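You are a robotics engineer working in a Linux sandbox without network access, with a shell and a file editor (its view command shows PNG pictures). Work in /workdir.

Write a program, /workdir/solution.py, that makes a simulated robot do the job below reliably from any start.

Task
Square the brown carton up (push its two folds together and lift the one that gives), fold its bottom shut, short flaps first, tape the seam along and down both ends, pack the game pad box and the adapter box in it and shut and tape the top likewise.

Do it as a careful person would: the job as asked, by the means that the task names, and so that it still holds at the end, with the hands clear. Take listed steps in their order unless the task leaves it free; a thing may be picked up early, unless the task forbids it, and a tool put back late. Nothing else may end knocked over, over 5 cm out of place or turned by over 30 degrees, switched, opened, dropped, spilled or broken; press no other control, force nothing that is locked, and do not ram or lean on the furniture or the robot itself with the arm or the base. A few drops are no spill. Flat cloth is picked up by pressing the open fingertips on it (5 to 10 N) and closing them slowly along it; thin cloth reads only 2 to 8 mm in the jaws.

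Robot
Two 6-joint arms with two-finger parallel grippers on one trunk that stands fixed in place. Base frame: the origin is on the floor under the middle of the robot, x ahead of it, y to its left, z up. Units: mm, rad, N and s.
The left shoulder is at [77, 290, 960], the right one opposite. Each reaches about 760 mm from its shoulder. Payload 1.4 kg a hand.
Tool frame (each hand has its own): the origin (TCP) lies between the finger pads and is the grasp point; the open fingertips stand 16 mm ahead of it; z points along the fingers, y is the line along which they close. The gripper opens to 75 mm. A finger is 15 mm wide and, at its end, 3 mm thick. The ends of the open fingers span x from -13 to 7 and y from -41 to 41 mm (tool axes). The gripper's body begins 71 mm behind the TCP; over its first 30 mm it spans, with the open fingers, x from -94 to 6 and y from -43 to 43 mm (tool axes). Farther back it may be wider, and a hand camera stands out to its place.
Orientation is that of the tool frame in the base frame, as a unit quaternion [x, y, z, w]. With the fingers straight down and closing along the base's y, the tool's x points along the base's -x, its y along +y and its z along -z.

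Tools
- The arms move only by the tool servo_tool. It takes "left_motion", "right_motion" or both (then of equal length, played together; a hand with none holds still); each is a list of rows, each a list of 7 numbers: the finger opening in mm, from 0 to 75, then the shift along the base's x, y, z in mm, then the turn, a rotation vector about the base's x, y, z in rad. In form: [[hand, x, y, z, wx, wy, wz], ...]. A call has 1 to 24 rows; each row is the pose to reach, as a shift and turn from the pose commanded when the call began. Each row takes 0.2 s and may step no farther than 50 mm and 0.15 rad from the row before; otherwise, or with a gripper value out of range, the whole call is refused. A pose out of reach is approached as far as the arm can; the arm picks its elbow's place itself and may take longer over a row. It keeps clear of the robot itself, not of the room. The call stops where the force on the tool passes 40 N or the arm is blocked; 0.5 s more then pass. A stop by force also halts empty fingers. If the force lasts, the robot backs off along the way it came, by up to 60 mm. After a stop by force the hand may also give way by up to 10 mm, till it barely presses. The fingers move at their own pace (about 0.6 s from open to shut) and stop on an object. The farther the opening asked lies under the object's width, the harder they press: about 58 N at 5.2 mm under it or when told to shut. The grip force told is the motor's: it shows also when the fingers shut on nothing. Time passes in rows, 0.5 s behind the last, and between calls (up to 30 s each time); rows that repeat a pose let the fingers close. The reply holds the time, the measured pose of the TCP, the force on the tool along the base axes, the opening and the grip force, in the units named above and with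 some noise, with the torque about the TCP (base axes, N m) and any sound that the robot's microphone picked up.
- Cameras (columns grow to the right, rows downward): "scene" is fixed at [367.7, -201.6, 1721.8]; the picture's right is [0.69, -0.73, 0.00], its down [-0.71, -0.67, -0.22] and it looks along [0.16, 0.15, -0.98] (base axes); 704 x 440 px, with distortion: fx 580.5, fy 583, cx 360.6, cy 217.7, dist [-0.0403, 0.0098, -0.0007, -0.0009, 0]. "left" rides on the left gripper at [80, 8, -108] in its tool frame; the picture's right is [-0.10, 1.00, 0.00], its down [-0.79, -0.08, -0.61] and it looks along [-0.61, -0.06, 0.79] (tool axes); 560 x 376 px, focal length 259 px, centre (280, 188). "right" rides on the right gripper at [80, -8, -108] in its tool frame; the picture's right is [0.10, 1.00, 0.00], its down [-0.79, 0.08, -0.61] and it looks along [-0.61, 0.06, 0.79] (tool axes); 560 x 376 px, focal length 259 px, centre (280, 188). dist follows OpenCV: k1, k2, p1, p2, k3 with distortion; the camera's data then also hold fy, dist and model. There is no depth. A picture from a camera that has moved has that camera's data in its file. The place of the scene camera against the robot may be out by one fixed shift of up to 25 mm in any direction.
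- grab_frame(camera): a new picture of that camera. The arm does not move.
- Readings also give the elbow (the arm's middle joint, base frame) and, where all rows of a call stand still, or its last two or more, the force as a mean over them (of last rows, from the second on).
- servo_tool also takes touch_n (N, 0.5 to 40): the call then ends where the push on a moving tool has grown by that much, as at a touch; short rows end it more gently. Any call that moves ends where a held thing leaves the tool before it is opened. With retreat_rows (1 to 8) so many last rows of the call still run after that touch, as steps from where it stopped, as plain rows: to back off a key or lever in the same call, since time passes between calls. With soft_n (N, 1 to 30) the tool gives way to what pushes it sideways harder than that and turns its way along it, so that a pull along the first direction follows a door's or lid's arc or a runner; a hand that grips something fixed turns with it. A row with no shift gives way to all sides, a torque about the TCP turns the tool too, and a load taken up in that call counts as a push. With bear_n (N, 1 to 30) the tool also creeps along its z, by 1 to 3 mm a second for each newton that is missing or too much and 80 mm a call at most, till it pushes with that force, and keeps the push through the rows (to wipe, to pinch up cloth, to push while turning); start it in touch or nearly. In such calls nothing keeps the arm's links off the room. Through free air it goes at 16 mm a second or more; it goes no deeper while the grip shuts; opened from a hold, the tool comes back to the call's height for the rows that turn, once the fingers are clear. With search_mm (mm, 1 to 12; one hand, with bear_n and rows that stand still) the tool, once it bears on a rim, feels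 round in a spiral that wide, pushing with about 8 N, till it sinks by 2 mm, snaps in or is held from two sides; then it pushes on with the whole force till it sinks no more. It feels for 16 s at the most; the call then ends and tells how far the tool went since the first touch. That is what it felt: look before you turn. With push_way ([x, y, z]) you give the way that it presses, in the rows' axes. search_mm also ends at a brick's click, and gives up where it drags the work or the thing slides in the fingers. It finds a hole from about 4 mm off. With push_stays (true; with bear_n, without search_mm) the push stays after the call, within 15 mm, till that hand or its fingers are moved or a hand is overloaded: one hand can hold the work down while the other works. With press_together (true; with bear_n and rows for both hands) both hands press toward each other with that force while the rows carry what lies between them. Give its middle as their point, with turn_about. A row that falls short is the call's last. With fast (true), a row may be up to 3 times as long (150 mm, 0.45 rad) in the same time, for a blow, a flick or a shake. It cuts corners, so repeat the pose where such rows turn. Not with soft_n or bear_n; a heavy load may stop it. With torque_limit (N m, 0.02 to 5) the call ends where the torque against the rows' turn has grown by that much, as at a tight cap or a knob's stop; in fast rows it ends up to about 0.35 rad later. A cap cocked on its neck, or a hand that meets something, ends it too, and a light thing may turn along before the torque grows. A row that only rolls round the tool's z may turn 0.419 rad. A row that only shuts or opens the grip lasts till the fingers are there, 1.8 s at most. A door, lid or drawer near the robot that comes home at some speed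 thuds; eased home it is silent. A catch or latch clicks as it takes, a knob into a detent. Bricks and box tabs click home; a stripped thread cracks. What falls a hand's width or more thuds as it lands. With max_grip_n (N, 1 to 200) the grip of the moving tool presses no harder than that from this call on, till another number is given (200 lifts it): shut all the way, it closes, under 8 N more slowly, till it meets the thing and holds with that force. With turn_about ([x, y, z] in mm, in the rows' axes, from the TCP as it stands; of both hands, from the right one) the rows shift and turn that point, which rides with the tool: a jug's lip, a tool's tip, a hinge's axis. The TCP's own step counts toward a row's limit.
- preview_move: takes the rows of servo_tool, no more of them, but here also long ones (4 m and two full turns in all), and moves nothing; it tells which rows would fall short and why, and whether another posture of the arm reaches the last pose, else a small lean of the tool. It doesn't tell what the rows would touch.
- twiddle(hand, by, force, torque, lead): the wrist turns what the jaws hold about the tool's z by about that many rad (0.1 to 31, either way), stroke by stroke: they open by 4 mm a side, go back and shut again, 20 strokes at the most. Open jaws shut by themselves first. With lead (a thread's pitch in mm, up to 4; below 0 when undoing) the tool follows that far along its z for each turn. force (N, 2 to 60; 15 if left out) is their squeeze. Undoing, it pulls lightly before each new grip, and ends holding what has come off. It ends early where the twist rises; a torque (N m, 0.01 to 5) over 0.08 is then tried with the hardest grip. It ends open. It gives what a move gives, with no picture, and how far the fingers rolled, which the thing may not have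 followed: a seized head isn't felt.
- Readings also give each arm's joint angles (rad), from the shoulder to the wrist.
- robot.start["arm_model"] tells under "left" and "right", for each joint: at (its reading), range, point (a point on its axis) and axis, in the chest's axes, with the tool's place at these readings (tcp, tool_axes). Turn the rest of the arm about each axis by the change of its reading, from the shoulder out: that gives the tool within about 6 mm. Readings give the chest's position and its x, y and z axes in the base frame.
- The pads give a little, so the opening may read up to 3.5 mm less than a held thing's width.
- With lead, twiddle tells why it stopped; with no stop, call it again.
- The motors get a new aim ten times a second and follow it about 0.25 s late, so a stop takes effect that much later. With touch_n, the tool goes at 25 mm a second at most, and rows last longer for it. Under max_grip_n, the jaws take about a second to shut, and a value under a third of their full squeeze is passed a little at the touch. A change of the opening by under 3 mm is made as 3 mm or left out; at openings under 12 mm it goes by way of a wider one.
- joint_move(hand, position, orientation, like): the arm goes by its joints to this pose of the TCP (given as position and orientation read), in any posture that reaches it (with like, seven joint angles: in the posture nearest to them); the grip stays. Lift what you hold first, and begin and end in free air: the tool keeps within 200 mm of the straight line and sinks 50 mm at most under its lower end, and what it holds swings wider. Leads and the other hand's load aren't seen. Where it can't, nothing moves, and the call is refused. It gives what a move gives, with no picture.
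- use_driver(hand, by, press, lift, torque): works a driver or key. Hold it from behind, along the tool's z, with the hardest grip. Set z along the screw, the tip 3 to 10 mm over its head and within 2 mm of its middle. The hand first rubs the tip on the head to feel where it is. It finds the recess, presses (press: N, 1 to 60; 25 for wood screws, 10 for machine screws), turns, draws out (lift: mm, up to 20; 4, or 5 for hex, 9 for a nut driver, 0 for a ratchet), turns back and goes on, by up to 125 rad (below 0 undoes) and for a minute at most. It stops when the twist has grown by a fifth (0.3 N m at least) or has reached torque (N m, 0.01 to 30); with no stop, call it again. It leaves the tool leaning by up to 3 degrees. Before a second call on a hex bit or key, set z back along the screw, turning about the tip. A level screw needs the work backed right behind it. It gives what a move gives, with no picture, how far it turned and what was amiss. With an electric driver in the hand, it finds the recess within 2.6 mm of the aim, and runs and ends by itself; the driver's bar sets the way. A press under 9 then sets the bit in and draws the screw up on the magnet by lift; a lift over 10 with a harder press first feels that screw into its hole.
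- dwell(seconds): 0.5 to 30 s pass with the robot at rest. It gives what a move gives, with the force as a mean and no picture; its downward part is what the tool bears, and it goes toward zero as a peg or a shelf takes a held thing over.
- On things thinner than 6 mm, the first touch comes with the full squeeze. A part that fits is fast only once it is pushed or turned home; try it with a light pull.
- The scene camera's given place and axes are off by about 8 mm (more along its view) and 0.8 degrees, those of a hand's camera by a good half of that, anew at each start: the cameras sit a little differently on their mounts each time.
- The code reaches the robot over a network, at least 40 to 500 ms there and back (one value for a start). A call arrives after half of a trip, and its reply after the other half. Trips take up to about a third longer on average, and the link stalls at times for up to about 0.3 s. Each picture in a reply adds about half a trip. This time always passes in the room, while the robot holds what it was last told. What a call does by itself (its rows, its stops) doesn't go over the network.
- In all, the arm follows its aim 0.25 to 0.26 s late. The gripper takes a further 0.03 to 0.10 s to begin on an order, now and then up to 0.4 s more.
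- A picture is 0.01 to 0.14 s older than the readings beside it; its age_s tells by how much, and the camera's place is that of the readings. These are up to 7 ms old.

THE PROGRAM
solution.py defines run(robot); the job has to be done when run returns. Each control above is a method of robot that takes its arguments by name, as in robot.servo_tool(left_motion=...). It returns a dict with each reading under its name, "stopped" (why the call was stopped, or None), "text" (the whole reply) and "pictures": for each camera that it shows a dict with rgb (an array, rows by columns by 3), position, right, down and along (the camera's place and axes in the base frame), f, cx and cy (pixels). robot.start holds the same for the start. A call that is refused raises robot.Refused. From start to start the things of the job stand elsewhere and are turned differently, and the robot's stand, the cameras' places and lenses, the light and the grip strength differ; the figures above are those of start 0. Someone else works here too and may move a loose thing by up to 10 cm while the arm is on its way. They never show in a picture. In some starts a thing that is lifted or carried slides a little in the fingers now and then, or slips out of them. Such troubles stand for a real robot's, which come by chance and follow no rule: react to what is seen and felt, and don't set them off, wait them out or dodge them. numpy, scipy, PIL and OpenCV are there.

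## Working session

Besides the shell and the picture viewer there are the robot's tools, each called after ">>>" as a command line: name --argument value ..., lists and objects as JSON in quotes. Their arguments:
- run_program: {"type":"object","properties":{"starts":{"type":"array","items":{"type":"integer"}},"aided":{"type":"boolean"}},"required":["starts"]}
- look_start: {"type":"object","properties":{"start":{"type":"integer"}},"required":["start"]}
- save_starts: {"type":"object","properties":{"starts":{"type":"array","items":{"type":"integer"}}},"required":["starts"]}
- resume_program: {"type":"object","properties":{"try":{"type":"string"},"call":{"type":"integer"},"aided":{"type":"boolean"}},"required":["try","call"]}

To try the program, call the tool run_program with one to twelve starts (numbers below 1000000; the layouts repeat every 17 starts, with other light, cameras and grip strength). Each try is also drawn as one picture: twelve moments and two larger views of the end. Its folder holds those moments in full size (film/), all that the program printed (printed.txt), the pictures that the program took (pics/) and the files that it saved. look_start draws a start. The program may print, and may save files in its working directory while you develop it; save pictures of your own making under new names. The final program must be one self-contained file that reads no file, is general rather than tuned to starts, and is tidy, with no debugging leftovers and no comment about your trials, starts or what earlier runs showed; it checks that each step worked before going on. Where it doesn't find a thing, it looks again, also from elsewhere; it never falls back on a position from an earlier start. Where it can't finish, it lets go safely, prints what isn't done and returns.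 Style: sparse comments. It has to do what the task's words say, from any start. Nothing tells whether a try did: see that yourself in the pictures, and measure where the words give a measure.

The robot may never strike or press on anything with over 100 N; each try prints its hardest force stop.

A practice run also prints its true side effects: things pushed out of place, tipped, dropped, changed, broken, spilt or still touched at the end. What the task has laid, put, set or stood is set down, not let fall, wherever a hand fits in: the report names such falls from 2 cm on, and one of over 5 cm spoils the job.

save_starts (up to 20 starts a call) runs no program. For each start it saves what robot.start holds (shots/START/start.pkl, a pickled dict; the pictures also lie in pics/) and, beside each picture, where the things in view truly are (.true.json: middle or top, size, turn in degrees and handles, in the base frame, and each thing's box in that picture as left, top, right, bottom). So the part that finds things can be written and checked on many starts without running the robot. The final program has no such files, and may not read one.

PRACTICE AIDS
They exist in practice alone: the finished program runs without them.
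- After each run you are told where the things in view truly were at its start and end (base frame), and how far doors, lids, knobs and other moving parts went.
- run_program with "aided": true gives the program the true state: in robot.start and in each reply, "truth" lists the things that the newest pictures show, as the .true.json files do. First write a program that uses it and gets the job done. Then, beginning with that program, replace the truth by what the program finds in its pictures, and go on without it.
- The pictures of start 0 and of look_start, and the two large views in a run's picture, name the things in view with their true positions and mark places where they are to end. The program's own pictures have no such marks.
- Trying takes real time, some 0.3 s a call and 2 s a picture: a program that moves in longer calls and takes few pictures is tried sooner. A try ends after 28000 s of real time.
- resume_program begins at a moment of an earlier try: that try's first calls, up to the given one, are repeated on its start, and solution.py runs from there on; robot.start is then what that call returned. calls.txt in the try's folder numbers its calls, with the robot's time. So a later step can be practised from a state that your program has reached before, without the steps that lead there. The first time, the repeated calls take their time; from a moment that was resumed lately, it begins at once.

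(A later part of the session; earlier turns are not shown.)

>>> run_program --starts '[124,141,175,209,56,138,140,172]' --aided true

```text
start 124: the program ran to its end; ended at 1173 s after 564 calls; force stops 0; side effects: none; picture: runs/067_start124/film.png
truly, at the start (base frame, mm): brown carton middle [394.0, -104.0, 742.0], turned -111.0 degrees; game pad box middle [360.0, 179.0, 760.0], turned -94.0 degrees; brown carton inside top [353.0, -88.0, 823.0], turned -111.0 degrees; adapter box middle [364.0, 284.0, 765.0], turned -97.0 degrees; brown carton left bottom flap middle [324.0, -44.0, 748.0], turned to 0.0 degrees (shut 90.0, open 0.0); brown carton front bottom flap middle [309.0, -71.0, 742.0], turned to 0.0 degrees (shut 90.0, open 0.0); brown carton back bottom flap middle [251.0, -220.0, 751.0], turned to 0.0 degrees (shut 90.0, open 0.0); brown carton left wall middle [405.0, -76.0, 748.0], turned to 2.0 degrees (shut 90.0, open 0.0); brown carton back wall middle [336.0, -253.0, 751.0], turned to 178.0 degrees (shut 90.0, open 0.0); brown carton right wall middle [325.0, -281.0, 745.0], turned to 2.0 degrees (shut 90.0, open 0.0); brown carton left top flap middle [487.0, -108.0, 748.0], turned to 0.0 degrees (shut 90.0, open 0.0); brown carton front top flap middle [479.0, -137.0, 742.0], turned to 0.0 degrees (shut 90.0, open 0.0); brown carton back top flap middle [421.0, -286.0, 751.0], turned to 0.0 degrees (shut 90.0, open 0.0)
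truly, at the end (base frame, mm): brown carton middle [485.0, 30.0, 792.0], turned -26.0 degrees; brown carton left wall middle [351.0, 4.0, 792.0], turned to 87.6 degrees (shut 90.0, open 0.0); brown carton left top flap middle [389.0, -12.0, 839.0], turned to 90.0 degrees (shut 90.0, open 0.0); brown carton front top flap middle [467.0, -7.0, 843.0], turned to 90.3 degrees (shut 90.0, open 0.0); brown carton left bottom flap middle [389.0, -12.0, 745.0], turned to 89.7 degrees (shut 90.0, open 0.0); brown carton back top flap middle [437.0, -83.0, 843.0], turned to 90.3 degrees (shut 90.0, open 0.0)
truly, parts that move: brown carton left bottom flap turns from 90 (shut) to 0 (open) degrees: 0 at the start, -0.1 to 152.2 on the way, 89.7 at the end; brown carton front bottom flap turns from 90 (shut) to 0 (open) degrees: 0 at the start, -3.2 to 90.3 on the way, 90 at the end; brown carton back bottom flap turns from 90 (shut) to 0 (open) degrees: 0 at the start, -5 to 90.4 on the way, 90 at the end; brown carton left wall turns from 90 (shut) to 0 (open) degrees: 2 at the start, 2 to 135 on the way, 87.6 at the end; brown carton back wall turns from 90 (shut) to 0 (open) degrees: 178 at the start, 45 to 178 on the way, 92.4 at the end; brown carton right wall turns from 90 (shut) to 0 (open) degrees: 2 at the start, 2 to 92.6 on the way, 87.6 at the end; brown carton left top flap turns from 90 (shut) to 0 (open) degrees: 0 at the start, 0 to 109.6 on the way, 90 at the end; brown carton front top flap turns from 90 (shut) to 0 (open) degrees: 0 at the start, 0 to 90.3 on the way, 90.3 at the end

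start 141: the program ran to its end; ended at 1292 s after 686 calls; force stops 0; side effects: none; picture: runs/067_start141/film.png
truly, at the start (base frame, mm): brown carton middle [394.0, -104.0, 742.0], turned -111.0 degrees; game pad box middle [360.0, 179.0, 760.0], turned -94.0 degrees; brown carton inside top [353.0, -88.0, 823.0], turned -111.0 degrees; adapter box middle [364.0, 284.0, 765.0], turned -97.0 degrees; brown carton front bottom flap middle [309.0, -71.0, 742.0], turned to 0.0 degrees (shut 90.0, open 0.0); brown carton left bottom flap middle [324.0, -44.0, 748.0], turned to 0.0 degrees (shut 90.0, open 0.0); brown carton back bottom flap middle [251.0, -220.0, 751.0], turned to 0.0 degrees (shut 90.0, open 0.0); brown carton left wall middle [405.0, -76.0, 748.0], turned to 2.0 degrees (shut 90.0, open 0.0); brown carton right bottom flap middle [243.0, -249.0, 745.0], turned to -0.0 degrees (shut 90.0, open 0.0); brown carton back wall middle [336.0, -253.0, 751.0], turned to 178.0 degrees (shut 90.0, open 0.0); brown carton right wall middle [325.0, -281.0, 745.0], turned to 2.0 degrees (shut 90.0, open 0.0); brown carton left top flap middle [487.0, -108.0, 748.0], turned to 0.0 degrees (shut 90.0, open 0.0); brown carton front top flap middle [479.0, -137.0, 742.0], turned to 0.0 degrees (shut 90.0, open 0.0); brown carton back top flap middle [421.0, -286.0, 751.0], turned to 0.0 degrees (shut 90.0, open 0.0); brown carton right top flap middle [406.0, -313.0, 745.0], turned to -0.0 degrees (shut 90.0, open 0.0)
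truly, at the end (base frame, mm): brown carton middle [482.0, -86.0, 793.0], turned -97.0 degrees; game pad box middle [425.0, -79.0, 767.0], turned -16.0 degrees; adapter box middle [370.0, -58.0, 771.0], turned -19.0 degrees; brown carton left top flap middle [415.0, 32.0, 880.0], turned to 0.6 degrees (shut 90.0, open 0.0); brown carton right top flap middle [386.0, -190.0, 880.0], turned to -0.0 degrees (shut 90.0, open 0.0); brown carton left wall middle [415.0, 32.0, 792.0], turned to 87.6 degrees (shut 90.0, open 0.0); red tape gun middle [457.0, -510.0, 769.0], turned 55.0 degrees; brown carton back top flap middle [318.0, -71.0, 884.0], turned to -1.3 degrees (shut 90.0, open 0.0); brown carton right wall middle [386.0, -189.0, 792.0], turned to 87.6 degrees (shut 90.0, open 0.0); brown carton back wall middle [319.0, -71.0, 792.0], turned to 92.4 degrees (shut 90.0, open 0.0)
truly, parts that move: brown carton front bottom flap turns from 90 (shut) to 0 (open) degrees: 0 at the start, -2.9 to 90.3 on the way, 90 at the end; brown carton left bottom flap turns from 90 (shut) to 0 (open) degrees: 0 at the start, -0.2 to 152.4 on the way, 89.7 at the end; brown carton back bottom flap turns from 90 (shut) to 0 (open) degrees: 0 at the start, -5.5 to 90.4 on the way, 90 at the end; brown carton left wall turns from 90 (shut) to 0 (open) degrees: 2 at the start, 2 to 135 on the way, 87.6 at the end; brown carton right bottom flap turns from 90 (shut) to 0 (open) degrees: -0 at the start, -0 to 152.2 on the way, 89.7 at the end; brown carton back wall turns from 90 (shut) to 0 (open) degrees: 178 at the start, 45 to 178 on the way, 92.4 at the end; brown carton right wall turns from 90 (shut) to 0 (open) degrees: 2 at the start, 2 to 135 on the way, 87.6 at the end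; brown carton left top flap turns from 90 (shut) to 0 (open) degrees: 0 at the start, 0 to 1.7 on the way, 0.6 at the end
Trying to square: the walls do not stand square.
Trying to seal: the tape gun has been moved.
Trying to seal: the tape gun has been moved.
Trying to short2: the carton does not get to its place.
Trying to short2: the carton does not get to its place.
Trying to short2: the carton does not get to its place.
Trying to short2: the carton does not get to its place.
Trying to short2: the carton does not get to its place.

start 175: the program ran to its end; ended at 1158 s after 514 calls; force stops 0; side effects: none; picture: runs/067_start175/film.png
truly, at the start (base frame, mm): game pad box middle [360.0, 179.0, 760.0], turned -94.0 degrees; brown carton inside top [353.0, -88.0, 823.0], turned -111.0 degrees; adapter box middle [364.0, 284.0, 765.0], turned -97.0 degrees; brown carton left bottom flap middle [324.0, -44.0, 748.0], turned to 0.0 degrees (shut 90.0, open 0.0); brown carton front bottom flap middle [309.0, -71.0, 742.0], turned to 0.0 degrees (shut 90.0, open 0.0); brown carton left wall middle [405.0, -76.0, 748.0], turned to 2.0 degrees (shut 90.0, open 0.0); brown carton back bottom flap middle [251.0, -220.0, 751.0], turned to 0.0 degrees (shut 90.0, open 0.0); brown carton back wall middle [336.0, -253.0, 751.0], turned to 178.0 degrees (shut 90.0, open 0.0); brown carton left top flap middle [487.0, -108.0, 748.0], turned to 0.0 degrees (shut 90.0, open 0.0); brown carton front top flap middle [479.0, -137.0, 742.0], turned to 0.0 degrees (shut 90.0, open 0.0); brown carton right bottom flap middle [243.0, -249.0, 745.0], turned to -0.0 degrees (shut 90.0, open 0.0); brown carton right wall middle [325.0, -281.0,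 745.0], turned to 2.0 degrees (shut 90.0, open 0.0); brown carton back top flap middle [421.0, -286.0, 751.0], turned to 0.0 degrees (shut 90.0, open 0.0); brown carton right top flap middle [406.0, -313.0, 745.0], turned to -0.0 degrees (shut 90.0, open 0.0); red tape gun middle [388.0, -487.0, 769.0], turned 17.0 degrees; leaflet middle [744.0, -93.0, 873.0], turned -107.0 degrees
truly, at the end (base frame, mm): brown carton middle [485.0, 8.0, 792.0], turned -28.0 degrees; brown carton left wall middle [351.0, -14.0, 792.0], turned to 87.6 degrees (shut 90.0, open 0.0); brown carton left top flap middle [388.0, -31.0, 839.0], turned to 90.0 degrees (shut 90.0, open 0.0); brown carton front top flap middle [466.0, -28.0, 843.0], turned to 90.3 degrees (shut 90.0, open 0.0)
truly, parts that move: brown carton left bottom flap turns from 90 (shut) to 0 (open) degrees: 0 at the start, -0.1 to 152.7 on the way, 89.7 at the end; brown carton front bottom flap turns from 90 (shut) to 0 (open) degrees: 0 at the start, -2.6 to 90.4 on the way, 90 at the end; brown carton left wall turns from 90 (shut) to 0 (open) degrees: 2 at the start, 2 to 135 on the way, 87.6 at the end; brown carton back bottom flap turns from 90 (shut) to 0 (open) degrees: 0 at the start, -6 to 90.4 on the way, 90 at the end; brown carton back wall turns from 90 (shut) to 0 (open) degrees: 178 at the start, 45 to 178 on the way, 92.4 at the end; brown carton left top flap turns from 90 (shut) to 0 (open) degrees: 0 at the start, 0 to 107.4 on the way, 90 at the end; brown carton front top flap turns from 90 (shut) to 0 (open) degrees: 0 at the start, 0 to 90.3 on the way, 90.3 at the end; brown carton right bottom flap turns from 90 (shut) to 0 (open) degrees: -0 at the start, -0 to 152.6 on the way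, 89.7 at the end

start 209: the program ran to its end; ended at 1076 s after 504 calls; force stops 0; side effects: none; picture: runs/067_start209/film.png
truly, at the start (base frame, mm): brown carton middle [394.0, -104.0, 742.0], turned -111.0 degrees; game pad box middle [360.0, 179.0, 760.0], turned -94.0 degrees; brown carton inside top [353.0, -88.0, 823.0], turned -111.0 degrees; adapter box middle [364.0, 284.0, 765.0], turned -97.0 degrees; brown carton left bottom flap middle [324.0, -44.0, 748.0], turned to 0.0 degrees (shut 90.0, open 0.0); brown carton front bottom flap middle [309.0, -71.0, 742.0], turned to 0.0 degrees (shut 90.0, open 0.0); brown carton left wall middle [405.0, -76.0, 748.0], turned to 2.0 degrees (shut 90.0, open 0.0); brown carton back bottom flap middle [251.0, -220.0, 751.0], turned to 0.0 degrees (shut 90.0, open 0.0); brown carton back wall middle [336.0, -253.0, 751.0], turned to 178.0 degrees (shut 90.0, open 0.0); brown carton left top flap middle [486.0, -108.0, 748.0], turned to 0.0 degrees (shut 90.0, open 0.0); brown carton front top flap middle [479.0, -138.0, 742.0], turned to 0.0 degrees (shut 90.0, open 0.0); brown carton right bottom flap middle [243.0, -249.0, 745.0], turned to -0.0 degrees (shut 90.0, open 0.0); brown carton right wall middle [325.0, -281.0, 745.0], turned to 2.0 degrees (shut 90.0, open 0.0); brown carton back top flap middle [421.0, -286.0, 751.0], turned to 0.0 degrees (shut 90.0, open 0.0); brown carton right top flap middle [406.0, -313.0, 745.0], turned to -0.0 degrees (shut 90.0, open 0.0); red tape gun middle [388.0, -487.0, 769.0], turned 17.0 degrees
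truly, at the end (base frame, mm): brown carton middle [485.0, 8.0, 792.0], turned -27.0 degrees; brown carton left wall middle [351.0, -16.0, 792.0], turned to 87.6 degrees (shut 90.0, open 0.0); brown carton left top flap middle [388.0, -33.0, 839.0], turned to 90.0 degrees (shut 90.0, open 0.0); brown carton front top flap middle [467.0, -28.0, 843.0], turned to 90.3 degrees (shut 90.0, open 0.0)
truly, parts that move: brown carton left bottom flap turns from 90 (shut) to 0 (open) degrees: 0 at the start, -0.1 to 152.2 on the way, 89.7 at the end; brown carton front bottom flap turns from 90 (shut) to 0 (open) degrees: 0 at the start, -3.1 to 90.3 on the way, 90 at the end; brown carton left wall turns from 90 (shut) to 0 (open) degrees: 2 at the start, 2 to 135 on the way, 87.6 at the end; brown carton back bottom flap turns from 90 (shut) to 0 (open) degrees: 0 at the start, -5.5 to 90.4 on the way, 90 at the end; brown carton back wall turns from 90 (shut) to 0 (open) degrees: 178 at the start, 45 to 178 on the way, 92.4 at the end; brown carton left top flap turns from 90 (shut) to 0 (open) degrees: 0 at the start, 0 to 107 on the way, 90 at the end; brown carton front top flap turns from 90 (shut) to 0 (open) degrees: 0 at the start, 0 to 90.3 on the way, 90.3 at the end; brown carton right bottom flap turns from 90 (shut) to 0 (open) degrees: -0 at the start, -0 to 152.3 on the way, 89.7 at the end

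start 56: the program ran to its end; ended at 993 s after 512 calls; force stops 0; side effects: none; picture: runs/067_start56/film.png
truly, at the start (base frame, mm): brown carton middle [394.0, -104.0, 742.0], turned -111.0 degrees; game pad box middle [360.0, 179.0, 760.0], turned -94.0 degrees; brown carton inside top [353.0, -88.0, 823.0], turned -111.0 degrees; adapter box middle [364.0, 284.0, 765.0], turned -97.0 degrees; brown carton front bottom flap middle [309.0, -71.0, 742.0], turned to 0.0 degrees (shut 90.0, open 0.0); brown carton back bottom flap middle [251.0, -220.0, 751.0], turned to 0.0 degrees (shut 90.0, open 0.0); brown carton left bottom flap middle [324.0, -44.0, 748.0], turned to 0.0 degrees (shut 90.0, open 0.0); brown carton back wall middle [336.0, -253.0, 751.0], turned to 178.0 degrees (shut 90.0, open 0.0); brown carton left wall middle [405.0, -76.0, 748.0], turned to 2.0 degrees (shut 90.0, open 0.0); brown carton right wall middle [325.0, -281.0, 745.0], turned to 2.0 degrees (shut 90.0, open 0.0); brown carton front top flap middle [479.0, -138.0, 742.0], turned to 0.0 degrees (shut 90.0, open 0.0); brown carton back top flap middle [421.0, -286.0, 751.0], turned to 0.0 degrees (shut 90.0, open 0.0); brown carton left top flap middle [486.0, -108.0, 748.0], turned to 0.0 degrees (shut 90.0, open 0.0); brown carton right top flap middle [406.0, -313.0, 745.0], turned to -0.0 degrees (shut 90.0, open 0.0); red tape gun middle [388.0, -487.0, 769.0], turned 17.0 degrees
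truly, at the end (base frame, mm): brown carton middle [487.0, 20.0, 792.0], turned -27.0 degrees; red tape gun middle [394.0, -491.0, 769.0], turned 17.0 degrees; brown carton left wall middle [353.0, -5.0, 792.0], turned to 87.6 degrees (shut 90.0, open 0.0); brown carton left top flap middle [390.0, -22.0, 839.0], turned to 90.0 degrees (shut 90.0, open 0.0); brown carton back wall middle [419.0, -129.0, 792.0], turned to 92.4 degrees (shut 90.0, open 0.0); brown carton front top flap middle [468.0, -17.0, 843.0], turned to 90.3 degrees (shut 90.0, open 0.0); brown carton back top flap middle [437.0, -93.0, 843.0], turned to 90.2 degrees (shut 90.0, open 0.0)
truly, parts that move: brown carton front bottom flap turns from 90 (shut) to 0 (open) degrees: 0 at the start, -2.7 to 90.3 on the way, 90 at the end; brown carton back bottom flap turns from 90 (shut) to 0 (open) degrees: 0 at the start, -4.8 to 90.4 on the way, 90 at the end; brown carton left bottom flap turns from 90 (shut) to 0 (open) degrees: 0 at the start, -0.1 to 152.4 on the way, 89.7 at the end; brown carton back wall turns from 90 (shut) to 0 (open) degrees: 178 at the start, 45 to 178 on the way, 92.4 at the end; brown carton left wall turns from 90 (shut) to 0 (open) degrees: 2 at the start, 2 to 135 on the way, 87.6 at the end; brown carton right wall turns from 90 (shut) to 0 (open) degrees: 2 at the start, 2 to 135 on the way, 87.6 at the end; brown carton front top flap turns from 90 (shut) to 0 (open) degrees: 0 at the start, 0 to 90.3 on the way, 90.3 at the end; brown carton back top flap turns from 90 (shut) to 0 (open) degrees: 0 at the start, -5.2 to 90.3 on the way, 90.2 at the end

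start 138: the program ran to its end; ended at 1148 s after 542 calls; force stops 0; side effects: none; picture: runs/067_start138/film.png
truly, at the start (base frame, mm): brown carton middle [281.0, -117.0, 742.0], turned -57.0 degrees; game pad box middle [389.0, 94.0, 760.0], turned -101.0 degrees; brown carton inside top [243.0, -141.0, 823.0], turned -57.0 degrees; adapter box middle [331.0, 220.0, 765.0], turned -74.0 degrees; brown carton back wall middle [367.0, -251.0, 751.0], turned to 178.0 degrees (shut 90.0, open 0.0); brown carton back top flap middle [444.0, -202.0, 751.0], turned to 0.0 degrees (shut 90.0, open 0.0); brown carton right wall middle [384.0, -277.0, 745.0], turned to 2.0 degrees (shut 90.0, open 0.0); brown carton left wall middle [264.0, -92.0, 748.0], turned to 2.0 degrees (shut 90.0, open 0.0); brown carton back bottom flap middle [291.0, -301.0, 751.0], turned to 0.0 degrees (shut 90.0, open 0.0); brown carton right top flap middle [457.0, -229.0, 745.0], turned to -0.0 degrees (shut 90.0, open 0.0); brown carton front top flap middle [357.0, -67.0, 742.0], turned to 0.0 degrees (shut 90.0, open 0.0); brown carton left top flap middle [338.0, -44.0, 748.0], turned to 0.0 degrees (shut 90.0, open 0.0); brown carton right bottom flap middle [310.0, -324.0, 745.0], turned to -0.0 degrees (shut 90.0, open 0.0); brown carton front bottom flap middle [204.0, -166.0, 742.0], turned to 0.0 degrees (shut 90.0, open 0.0); brown carton left bottom flap middle [191.0, -139.0, 748.0], turned to 0.0 degrees (shut 90.0, open 0.0); red tape gun middle [332.0, -498.0, 769.0], turned 5.0 degrees
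truly, at the end (base frame, mm): brown carton middle [472.0, -50.0, 792.0], turned -29.0 degrees; red tape gun middle [334.0, -501.0, 769.0], turned 5.0 degrees; brown carton left wall middle [337.0, -70.0, 792.0], turned to 87.7 degrees (shut 90.0, open 0.0); brown carton left top flap middle [374.0, -88.0, 839.0], turned to 90.0 degrees (shut 90.0, open 0.0); brown carton back wall middle [399.0, -197.0, 792.0], turned to 92.3 degrees (shut 90.0, open 0.0); brown carton back top flap middle [419.0, -161.0, 843.0], turned to 90.3 degrees (shut 90.0, open 0.0)
truly, parts that move: brown carton back wall turns from 90 (shut) to 0 (open) degrees: 178 at the start, 45 to 178 on the way, 92.3 at the end; brown carton back top flap turns from 90 (shut) to 0 (open) degrees: 0 at the start, -4.5 to 90.3 on the way, 90.3 at the end; brown carton right wall turns from 90 (shut) to 0 (open) degrees: 2 at the start, 2 to 135 on the way, 87.7 at the end; brown carton left wall turns from 90 (shut) to 0 (open) degrees: 2 at the start, 2 to 135 on the way, 87.7 at the end; brown carton back bottom flap turns from 90 (shut) to 0 (open) degrees: 0 at the start, -5.5 to 90.4 on the way, 90 at the end; brown carton right top flap turns from 90 (shut) to 0 (open) degrees: -0 at the start, -0 to 151.6 on the way, 91.8 at the end; brown carton front top flap turns from 90 (shut) to 0 (open) degrees: 0 at the start, -0.1 to 90.3 on the way, 90.3 at the end; brown carton left top flap turns from 90 (shut) to 0 (open) degrees: 0 at the start, 0 to 106 on the way, 90 at the end

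start 140: the program ran to its end; ended at 998 s after 493 calls; force stops 0; side effects: none; picture: runs/067_start140/film.png
truly, at the start (base frame, mm): game pad box middle [502.0, 145.0, 760.0], turned -100.0 degrees; brown carton inside top [501.0, -59.0, 823.0], turned -125.0 degrees; adapter box middle [480.0, 257.0, 765.0], turned -70.0 degrees; brown carton back bottom flap middle [371.0, -163.0, 751.0], turned to 0.0 degrees (shut 90.0, open 0.0); brown carton right bottom flap middle [356.0, -190.0, 745.0], turned to -0.0 degrees (shut 90.0, open 0.0); brown carton front bottom flap middle [463.0, -32.0, 742.0], turned to 0.0 degrees (shut 90.0, open 0.0); brown carton back wall middle [445.0, -216.0, 751.0], turned to 178.0 degrees (shut 90.0, open 0.0); brown carton left bottom flap middle [483.0, -10.0, 748.0], turned to 0.0 degrees (shut 90.0, open 0.0); brown carton right wall middle [428.0, -240.0, 745.0], turned to 2.0 degrees (shut 90.0, open 0.0); brown carton left wall middle [555.0, -60.0, 748.0], turned to 2.0 degrees (shut 90.0, open 0.0); brown carton back top flap middle [520.0, -268.0, 751.0], turned to 0.0 degrees (shut 90.0, open 0.0); brown carton right top flap middle [499.0, -291.0, 745.0], turned to -0.0 degrees (shut 90.0, open 0.0); brown carton front top flap middle [612.0, -138.0, 742.0], turned to 0.0 degrees (shut 90.0, open 0.0); brown carton left top flap middle [626.0, -111.0, 748.0], turned to 0.0 degrees (shut 90.0, open 0.0)
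truly, at the end (base frame, mm): brown carton middle [489.0, -4.0, 792.0], turned -29.0 degrees; brown carton left wall middle [354.0, -24.0, 792.0], turned to 87.6 degrees (shut 90.0, open 0.0); brown carton left top flap middle [391.0, -42.0, 839.0], turned to 90.0 degrees (shut 90.0, open 0.0); brown carton front top flap middle [469.0, -40.0, 843.0], turned to 90.3 degrees (shut 90.0, open 0.0); brown carton back wall middle [416.0, -151.0, 792.0], turned to 92.4 degrees (shut 90.0, open 0.0); red tape gun middle [502.0, -541.0, 769.0], turned 15.0 degrees; brown carton left bottom flap middle [391.0, -42.0, 745.0], turned to 89.7 degrees (shut 90.0, open 0.0); brown carton back top flap middle [436.0, -115.0, 843.0], turned to 90.2 degrees (shut 90.0, open 0.0)
truly, parts that move: brown carton back bottom flap turns from 90 (shut) to 0 (open) degrees: 0 at the start, -6.2 to 90.4 on the way, 90 at the end; brown carton right bottom flap turns from 90 (shut) to 0 (open) degrees: -0 at the start, -0 to 92.3 on the way, 89.7 at the end; brown carton front bottom flap turns from 90 (shut) to 0 (open) degrees: 0 at the start, -2.4 to 90.3 on the way, 90 at the end; brown carton back wall turns from 90 (shut) to 0 (open) degrees: 178 at the start, 45 to 178 on the way, 92.4 at the end; brown carton left bottom flap turns from 90 (shut) to 0 (open) degrees: 0 at the start, 0 to 152.1 on the way, 89.7 at the end; brown carton right wall turns from 90 (shut) to 0 (open) degrees: 2 at the start, 2 to 135 on the way, 87.6 at the end; brown carton left wall turns from 90 (shut) to 0 (open) degrees: 2 at the start, 2 to 135 on the way, 87.6 at the end; brown carton back top flap turns from 90 (shut) to 0 (open) degrees: 0 at the start, -3.2 to 90.3 on the way, 90.2 at the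 end

start 172: the program ran to its end; ended at 379 s after 168 calls; force stops 0; side effects: none; picture: runs/067_start172/film.png
truly, at the start (base frame, mm): brown carton middle [281.0, -117.0, 742.0], turned -57.0 degrees; game pad box middle [389.0, 94.0, 760.0], turned -101.0 degrees; brown carton inside top [243.0, -141.0, 823.0], turned -57.0 degrees; adapter box middle [331.0, 220.0, 765.0], turned -74.0 degrees; brown carton back wall middle [367.0, -251.0, 751.0], turned to 178.0 degrees (shut 90.0, open 0.0); brown carton back top flap middle [444.0, -202.0, 751.0], turned to 0.0 degrees (shut 90.0, open 0.0); brown carton right wall middle [384.0, -277.0, 745.0], turned to 2.0 degrees (shut 90.0, open 0.0); brown carton left wall middle [264.0, -92.0, 748.0], turned to 2.0 degrees (shut 90.0, open 0.0); brown carton front top flap middle [357.0, -67.0, 742.0], turned to 0.0 degrees (shut 90.0, open 0.0); brown carton right top flap middle [457.0, -229.0, 745.0], turned to -0.0 degrees (shut 90.0, open 0.0); brown carton back bottom flap middle [291.0, -301.0, 751.0], turned to 0.0 degrees (shut 90.0, open 0.0); brown carton left top flap middle [338.0, -44.0, 748.0], turned to 0.0 degrees (shut 90.0, open 0.0); brown carton front bottom flap middle [204.0, -166.0, 742.0], turned to 0.0 degrees (shut 90.0, open 0.0); brown carton right bottom flap middle [310.0, -324.0, 745.0], turned to -0.0 degrees (shut 90.0, open 0.0); brown carton left bottom flap middle [191.0, -139.0, 748.0], turned to 0.0 degrees (shut 90.0, open 0.0); red tape gun middle [332.0, -498.0, 769.0], turned 5.0 degrees
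truly, at the end (base frame, mm): brown carton middle [381.0, -148.0, 742.0], turned -96.0 degrees; game pad box middle [389.0, 94.0, 760.0], turned -101.0 degrees; adapter box middle [331.0, 220.0, 765.0], turned -74.0 degrees; brown carton right bottom flap middle [283.0, -247.0, 823.0], turned to -0.0 degrees (shut 90.0, open 0.0); brown carton right wall middle [370.0, -255.0, 824.0], turned to 92.6 degrees (shut 90.0, open 0.0); red tape gun middle [332.0, -498.0, 769.0], turned 5.0 degrees; brown carton back bottom flap middle [290.0, -131.0, 905.0], turned to 0.1 degrees (shut 90.0, open 0.0); brown carton back wall middle [381.0, -140.0, 905.0], turned to 87.4 degrees (shut 90.0, open 0.0); brown carton right top flap middle [457.0, -264.0, 823.0], turned to -0.0 degrees (shut 90.0, open 0.0); brown carton left bottom flap middle [305.0, -24.0, 824.0], turned to -0.1 degrees (shut 90.0, open 0.0); brown carton front bottom flap middle [290.0, -139.0, 742.0], turned to 0.8 degrees (shut 90.0, open 0.0); brown carton back top flap middle [472.0, -149.0, 905.0], turned to -0.1 degrees (shut 90.0, open 0.0); brown carton left wall middle [392.0, -33.0, 824.0], turned to 92.6 degrees (shut 90.0, open 0.0); brown carton left top flap middle [479.0, -42.0, 824.0], turned to 0.8 degrees (shut 90.0, open 0.0)
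truly, parts that move: brown carton back wall turns from 90 (shut) to 0 (open) degrees: 178 at the start, 45 to 178 on the way, 87.4 at the end; brown carton back top flap turns from 90 (shut) to 0 (open) degrees: 0 at the start, -0.2 to 0 on the way, -0.1 at the end; brown carton right wall turns from 90 (shut) to 0 (open) degrees: 2 at the start, 2 to 135 on the way, 92.6 at the end; brown carton left wall turns from 90 (shut) to 0 (open) degrees: 2 at the start, 2 to 135 on the way, 92.6 at the end; brown carton front top flap turns from 90 (shut) to 0 (open) degrees: 0 at the start, 0 to 0.1 on the way, 0 at the end; brown carton right top flap turns from 90 (shut) to 0 (open) degrees: -0 at the start, -0 to -0 on the way, -0 at the end; brown carton back bottom flap turns from 90 (shut) to 0 (open) degrees: 0 at the start, 0 to 0.1 on the way, 0.1 at the end; brown carton left top flap turns from 90 (shut) to 0 (open) degrees: 0 at the start, 0 to 2.6 on the way, 0.8 at the end
Trying to stand: no free way for the right hand.
Trying to stand: no free way for the right hand.
Trying to stand: no free way for the right hand.
Trying to stand: no free way for the right hand.
Trying to stand: no free way for the right hand.
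```

```bash
cd /workdir && wc -l prog/*.py && ls runs | tail -12
```

```text
   135 prog/1_geometry.py
   346 prog/2_arm.py
   165 prog/3_see.py
   267 prog/4_things.py
   271 prog/5_job.py
   267 prog/6_square.py
   174 prog/7_flaps.py
   312 prog/8_tape.py
   141 prog/9_pack.py
    73 prog/a_run.py
  2151 total
065_start130
065_start131
065_start133
065_start134
067_start124
067_start138
067_start140
067_start141
067_start172
067_start175
067_start209
067_start56
```

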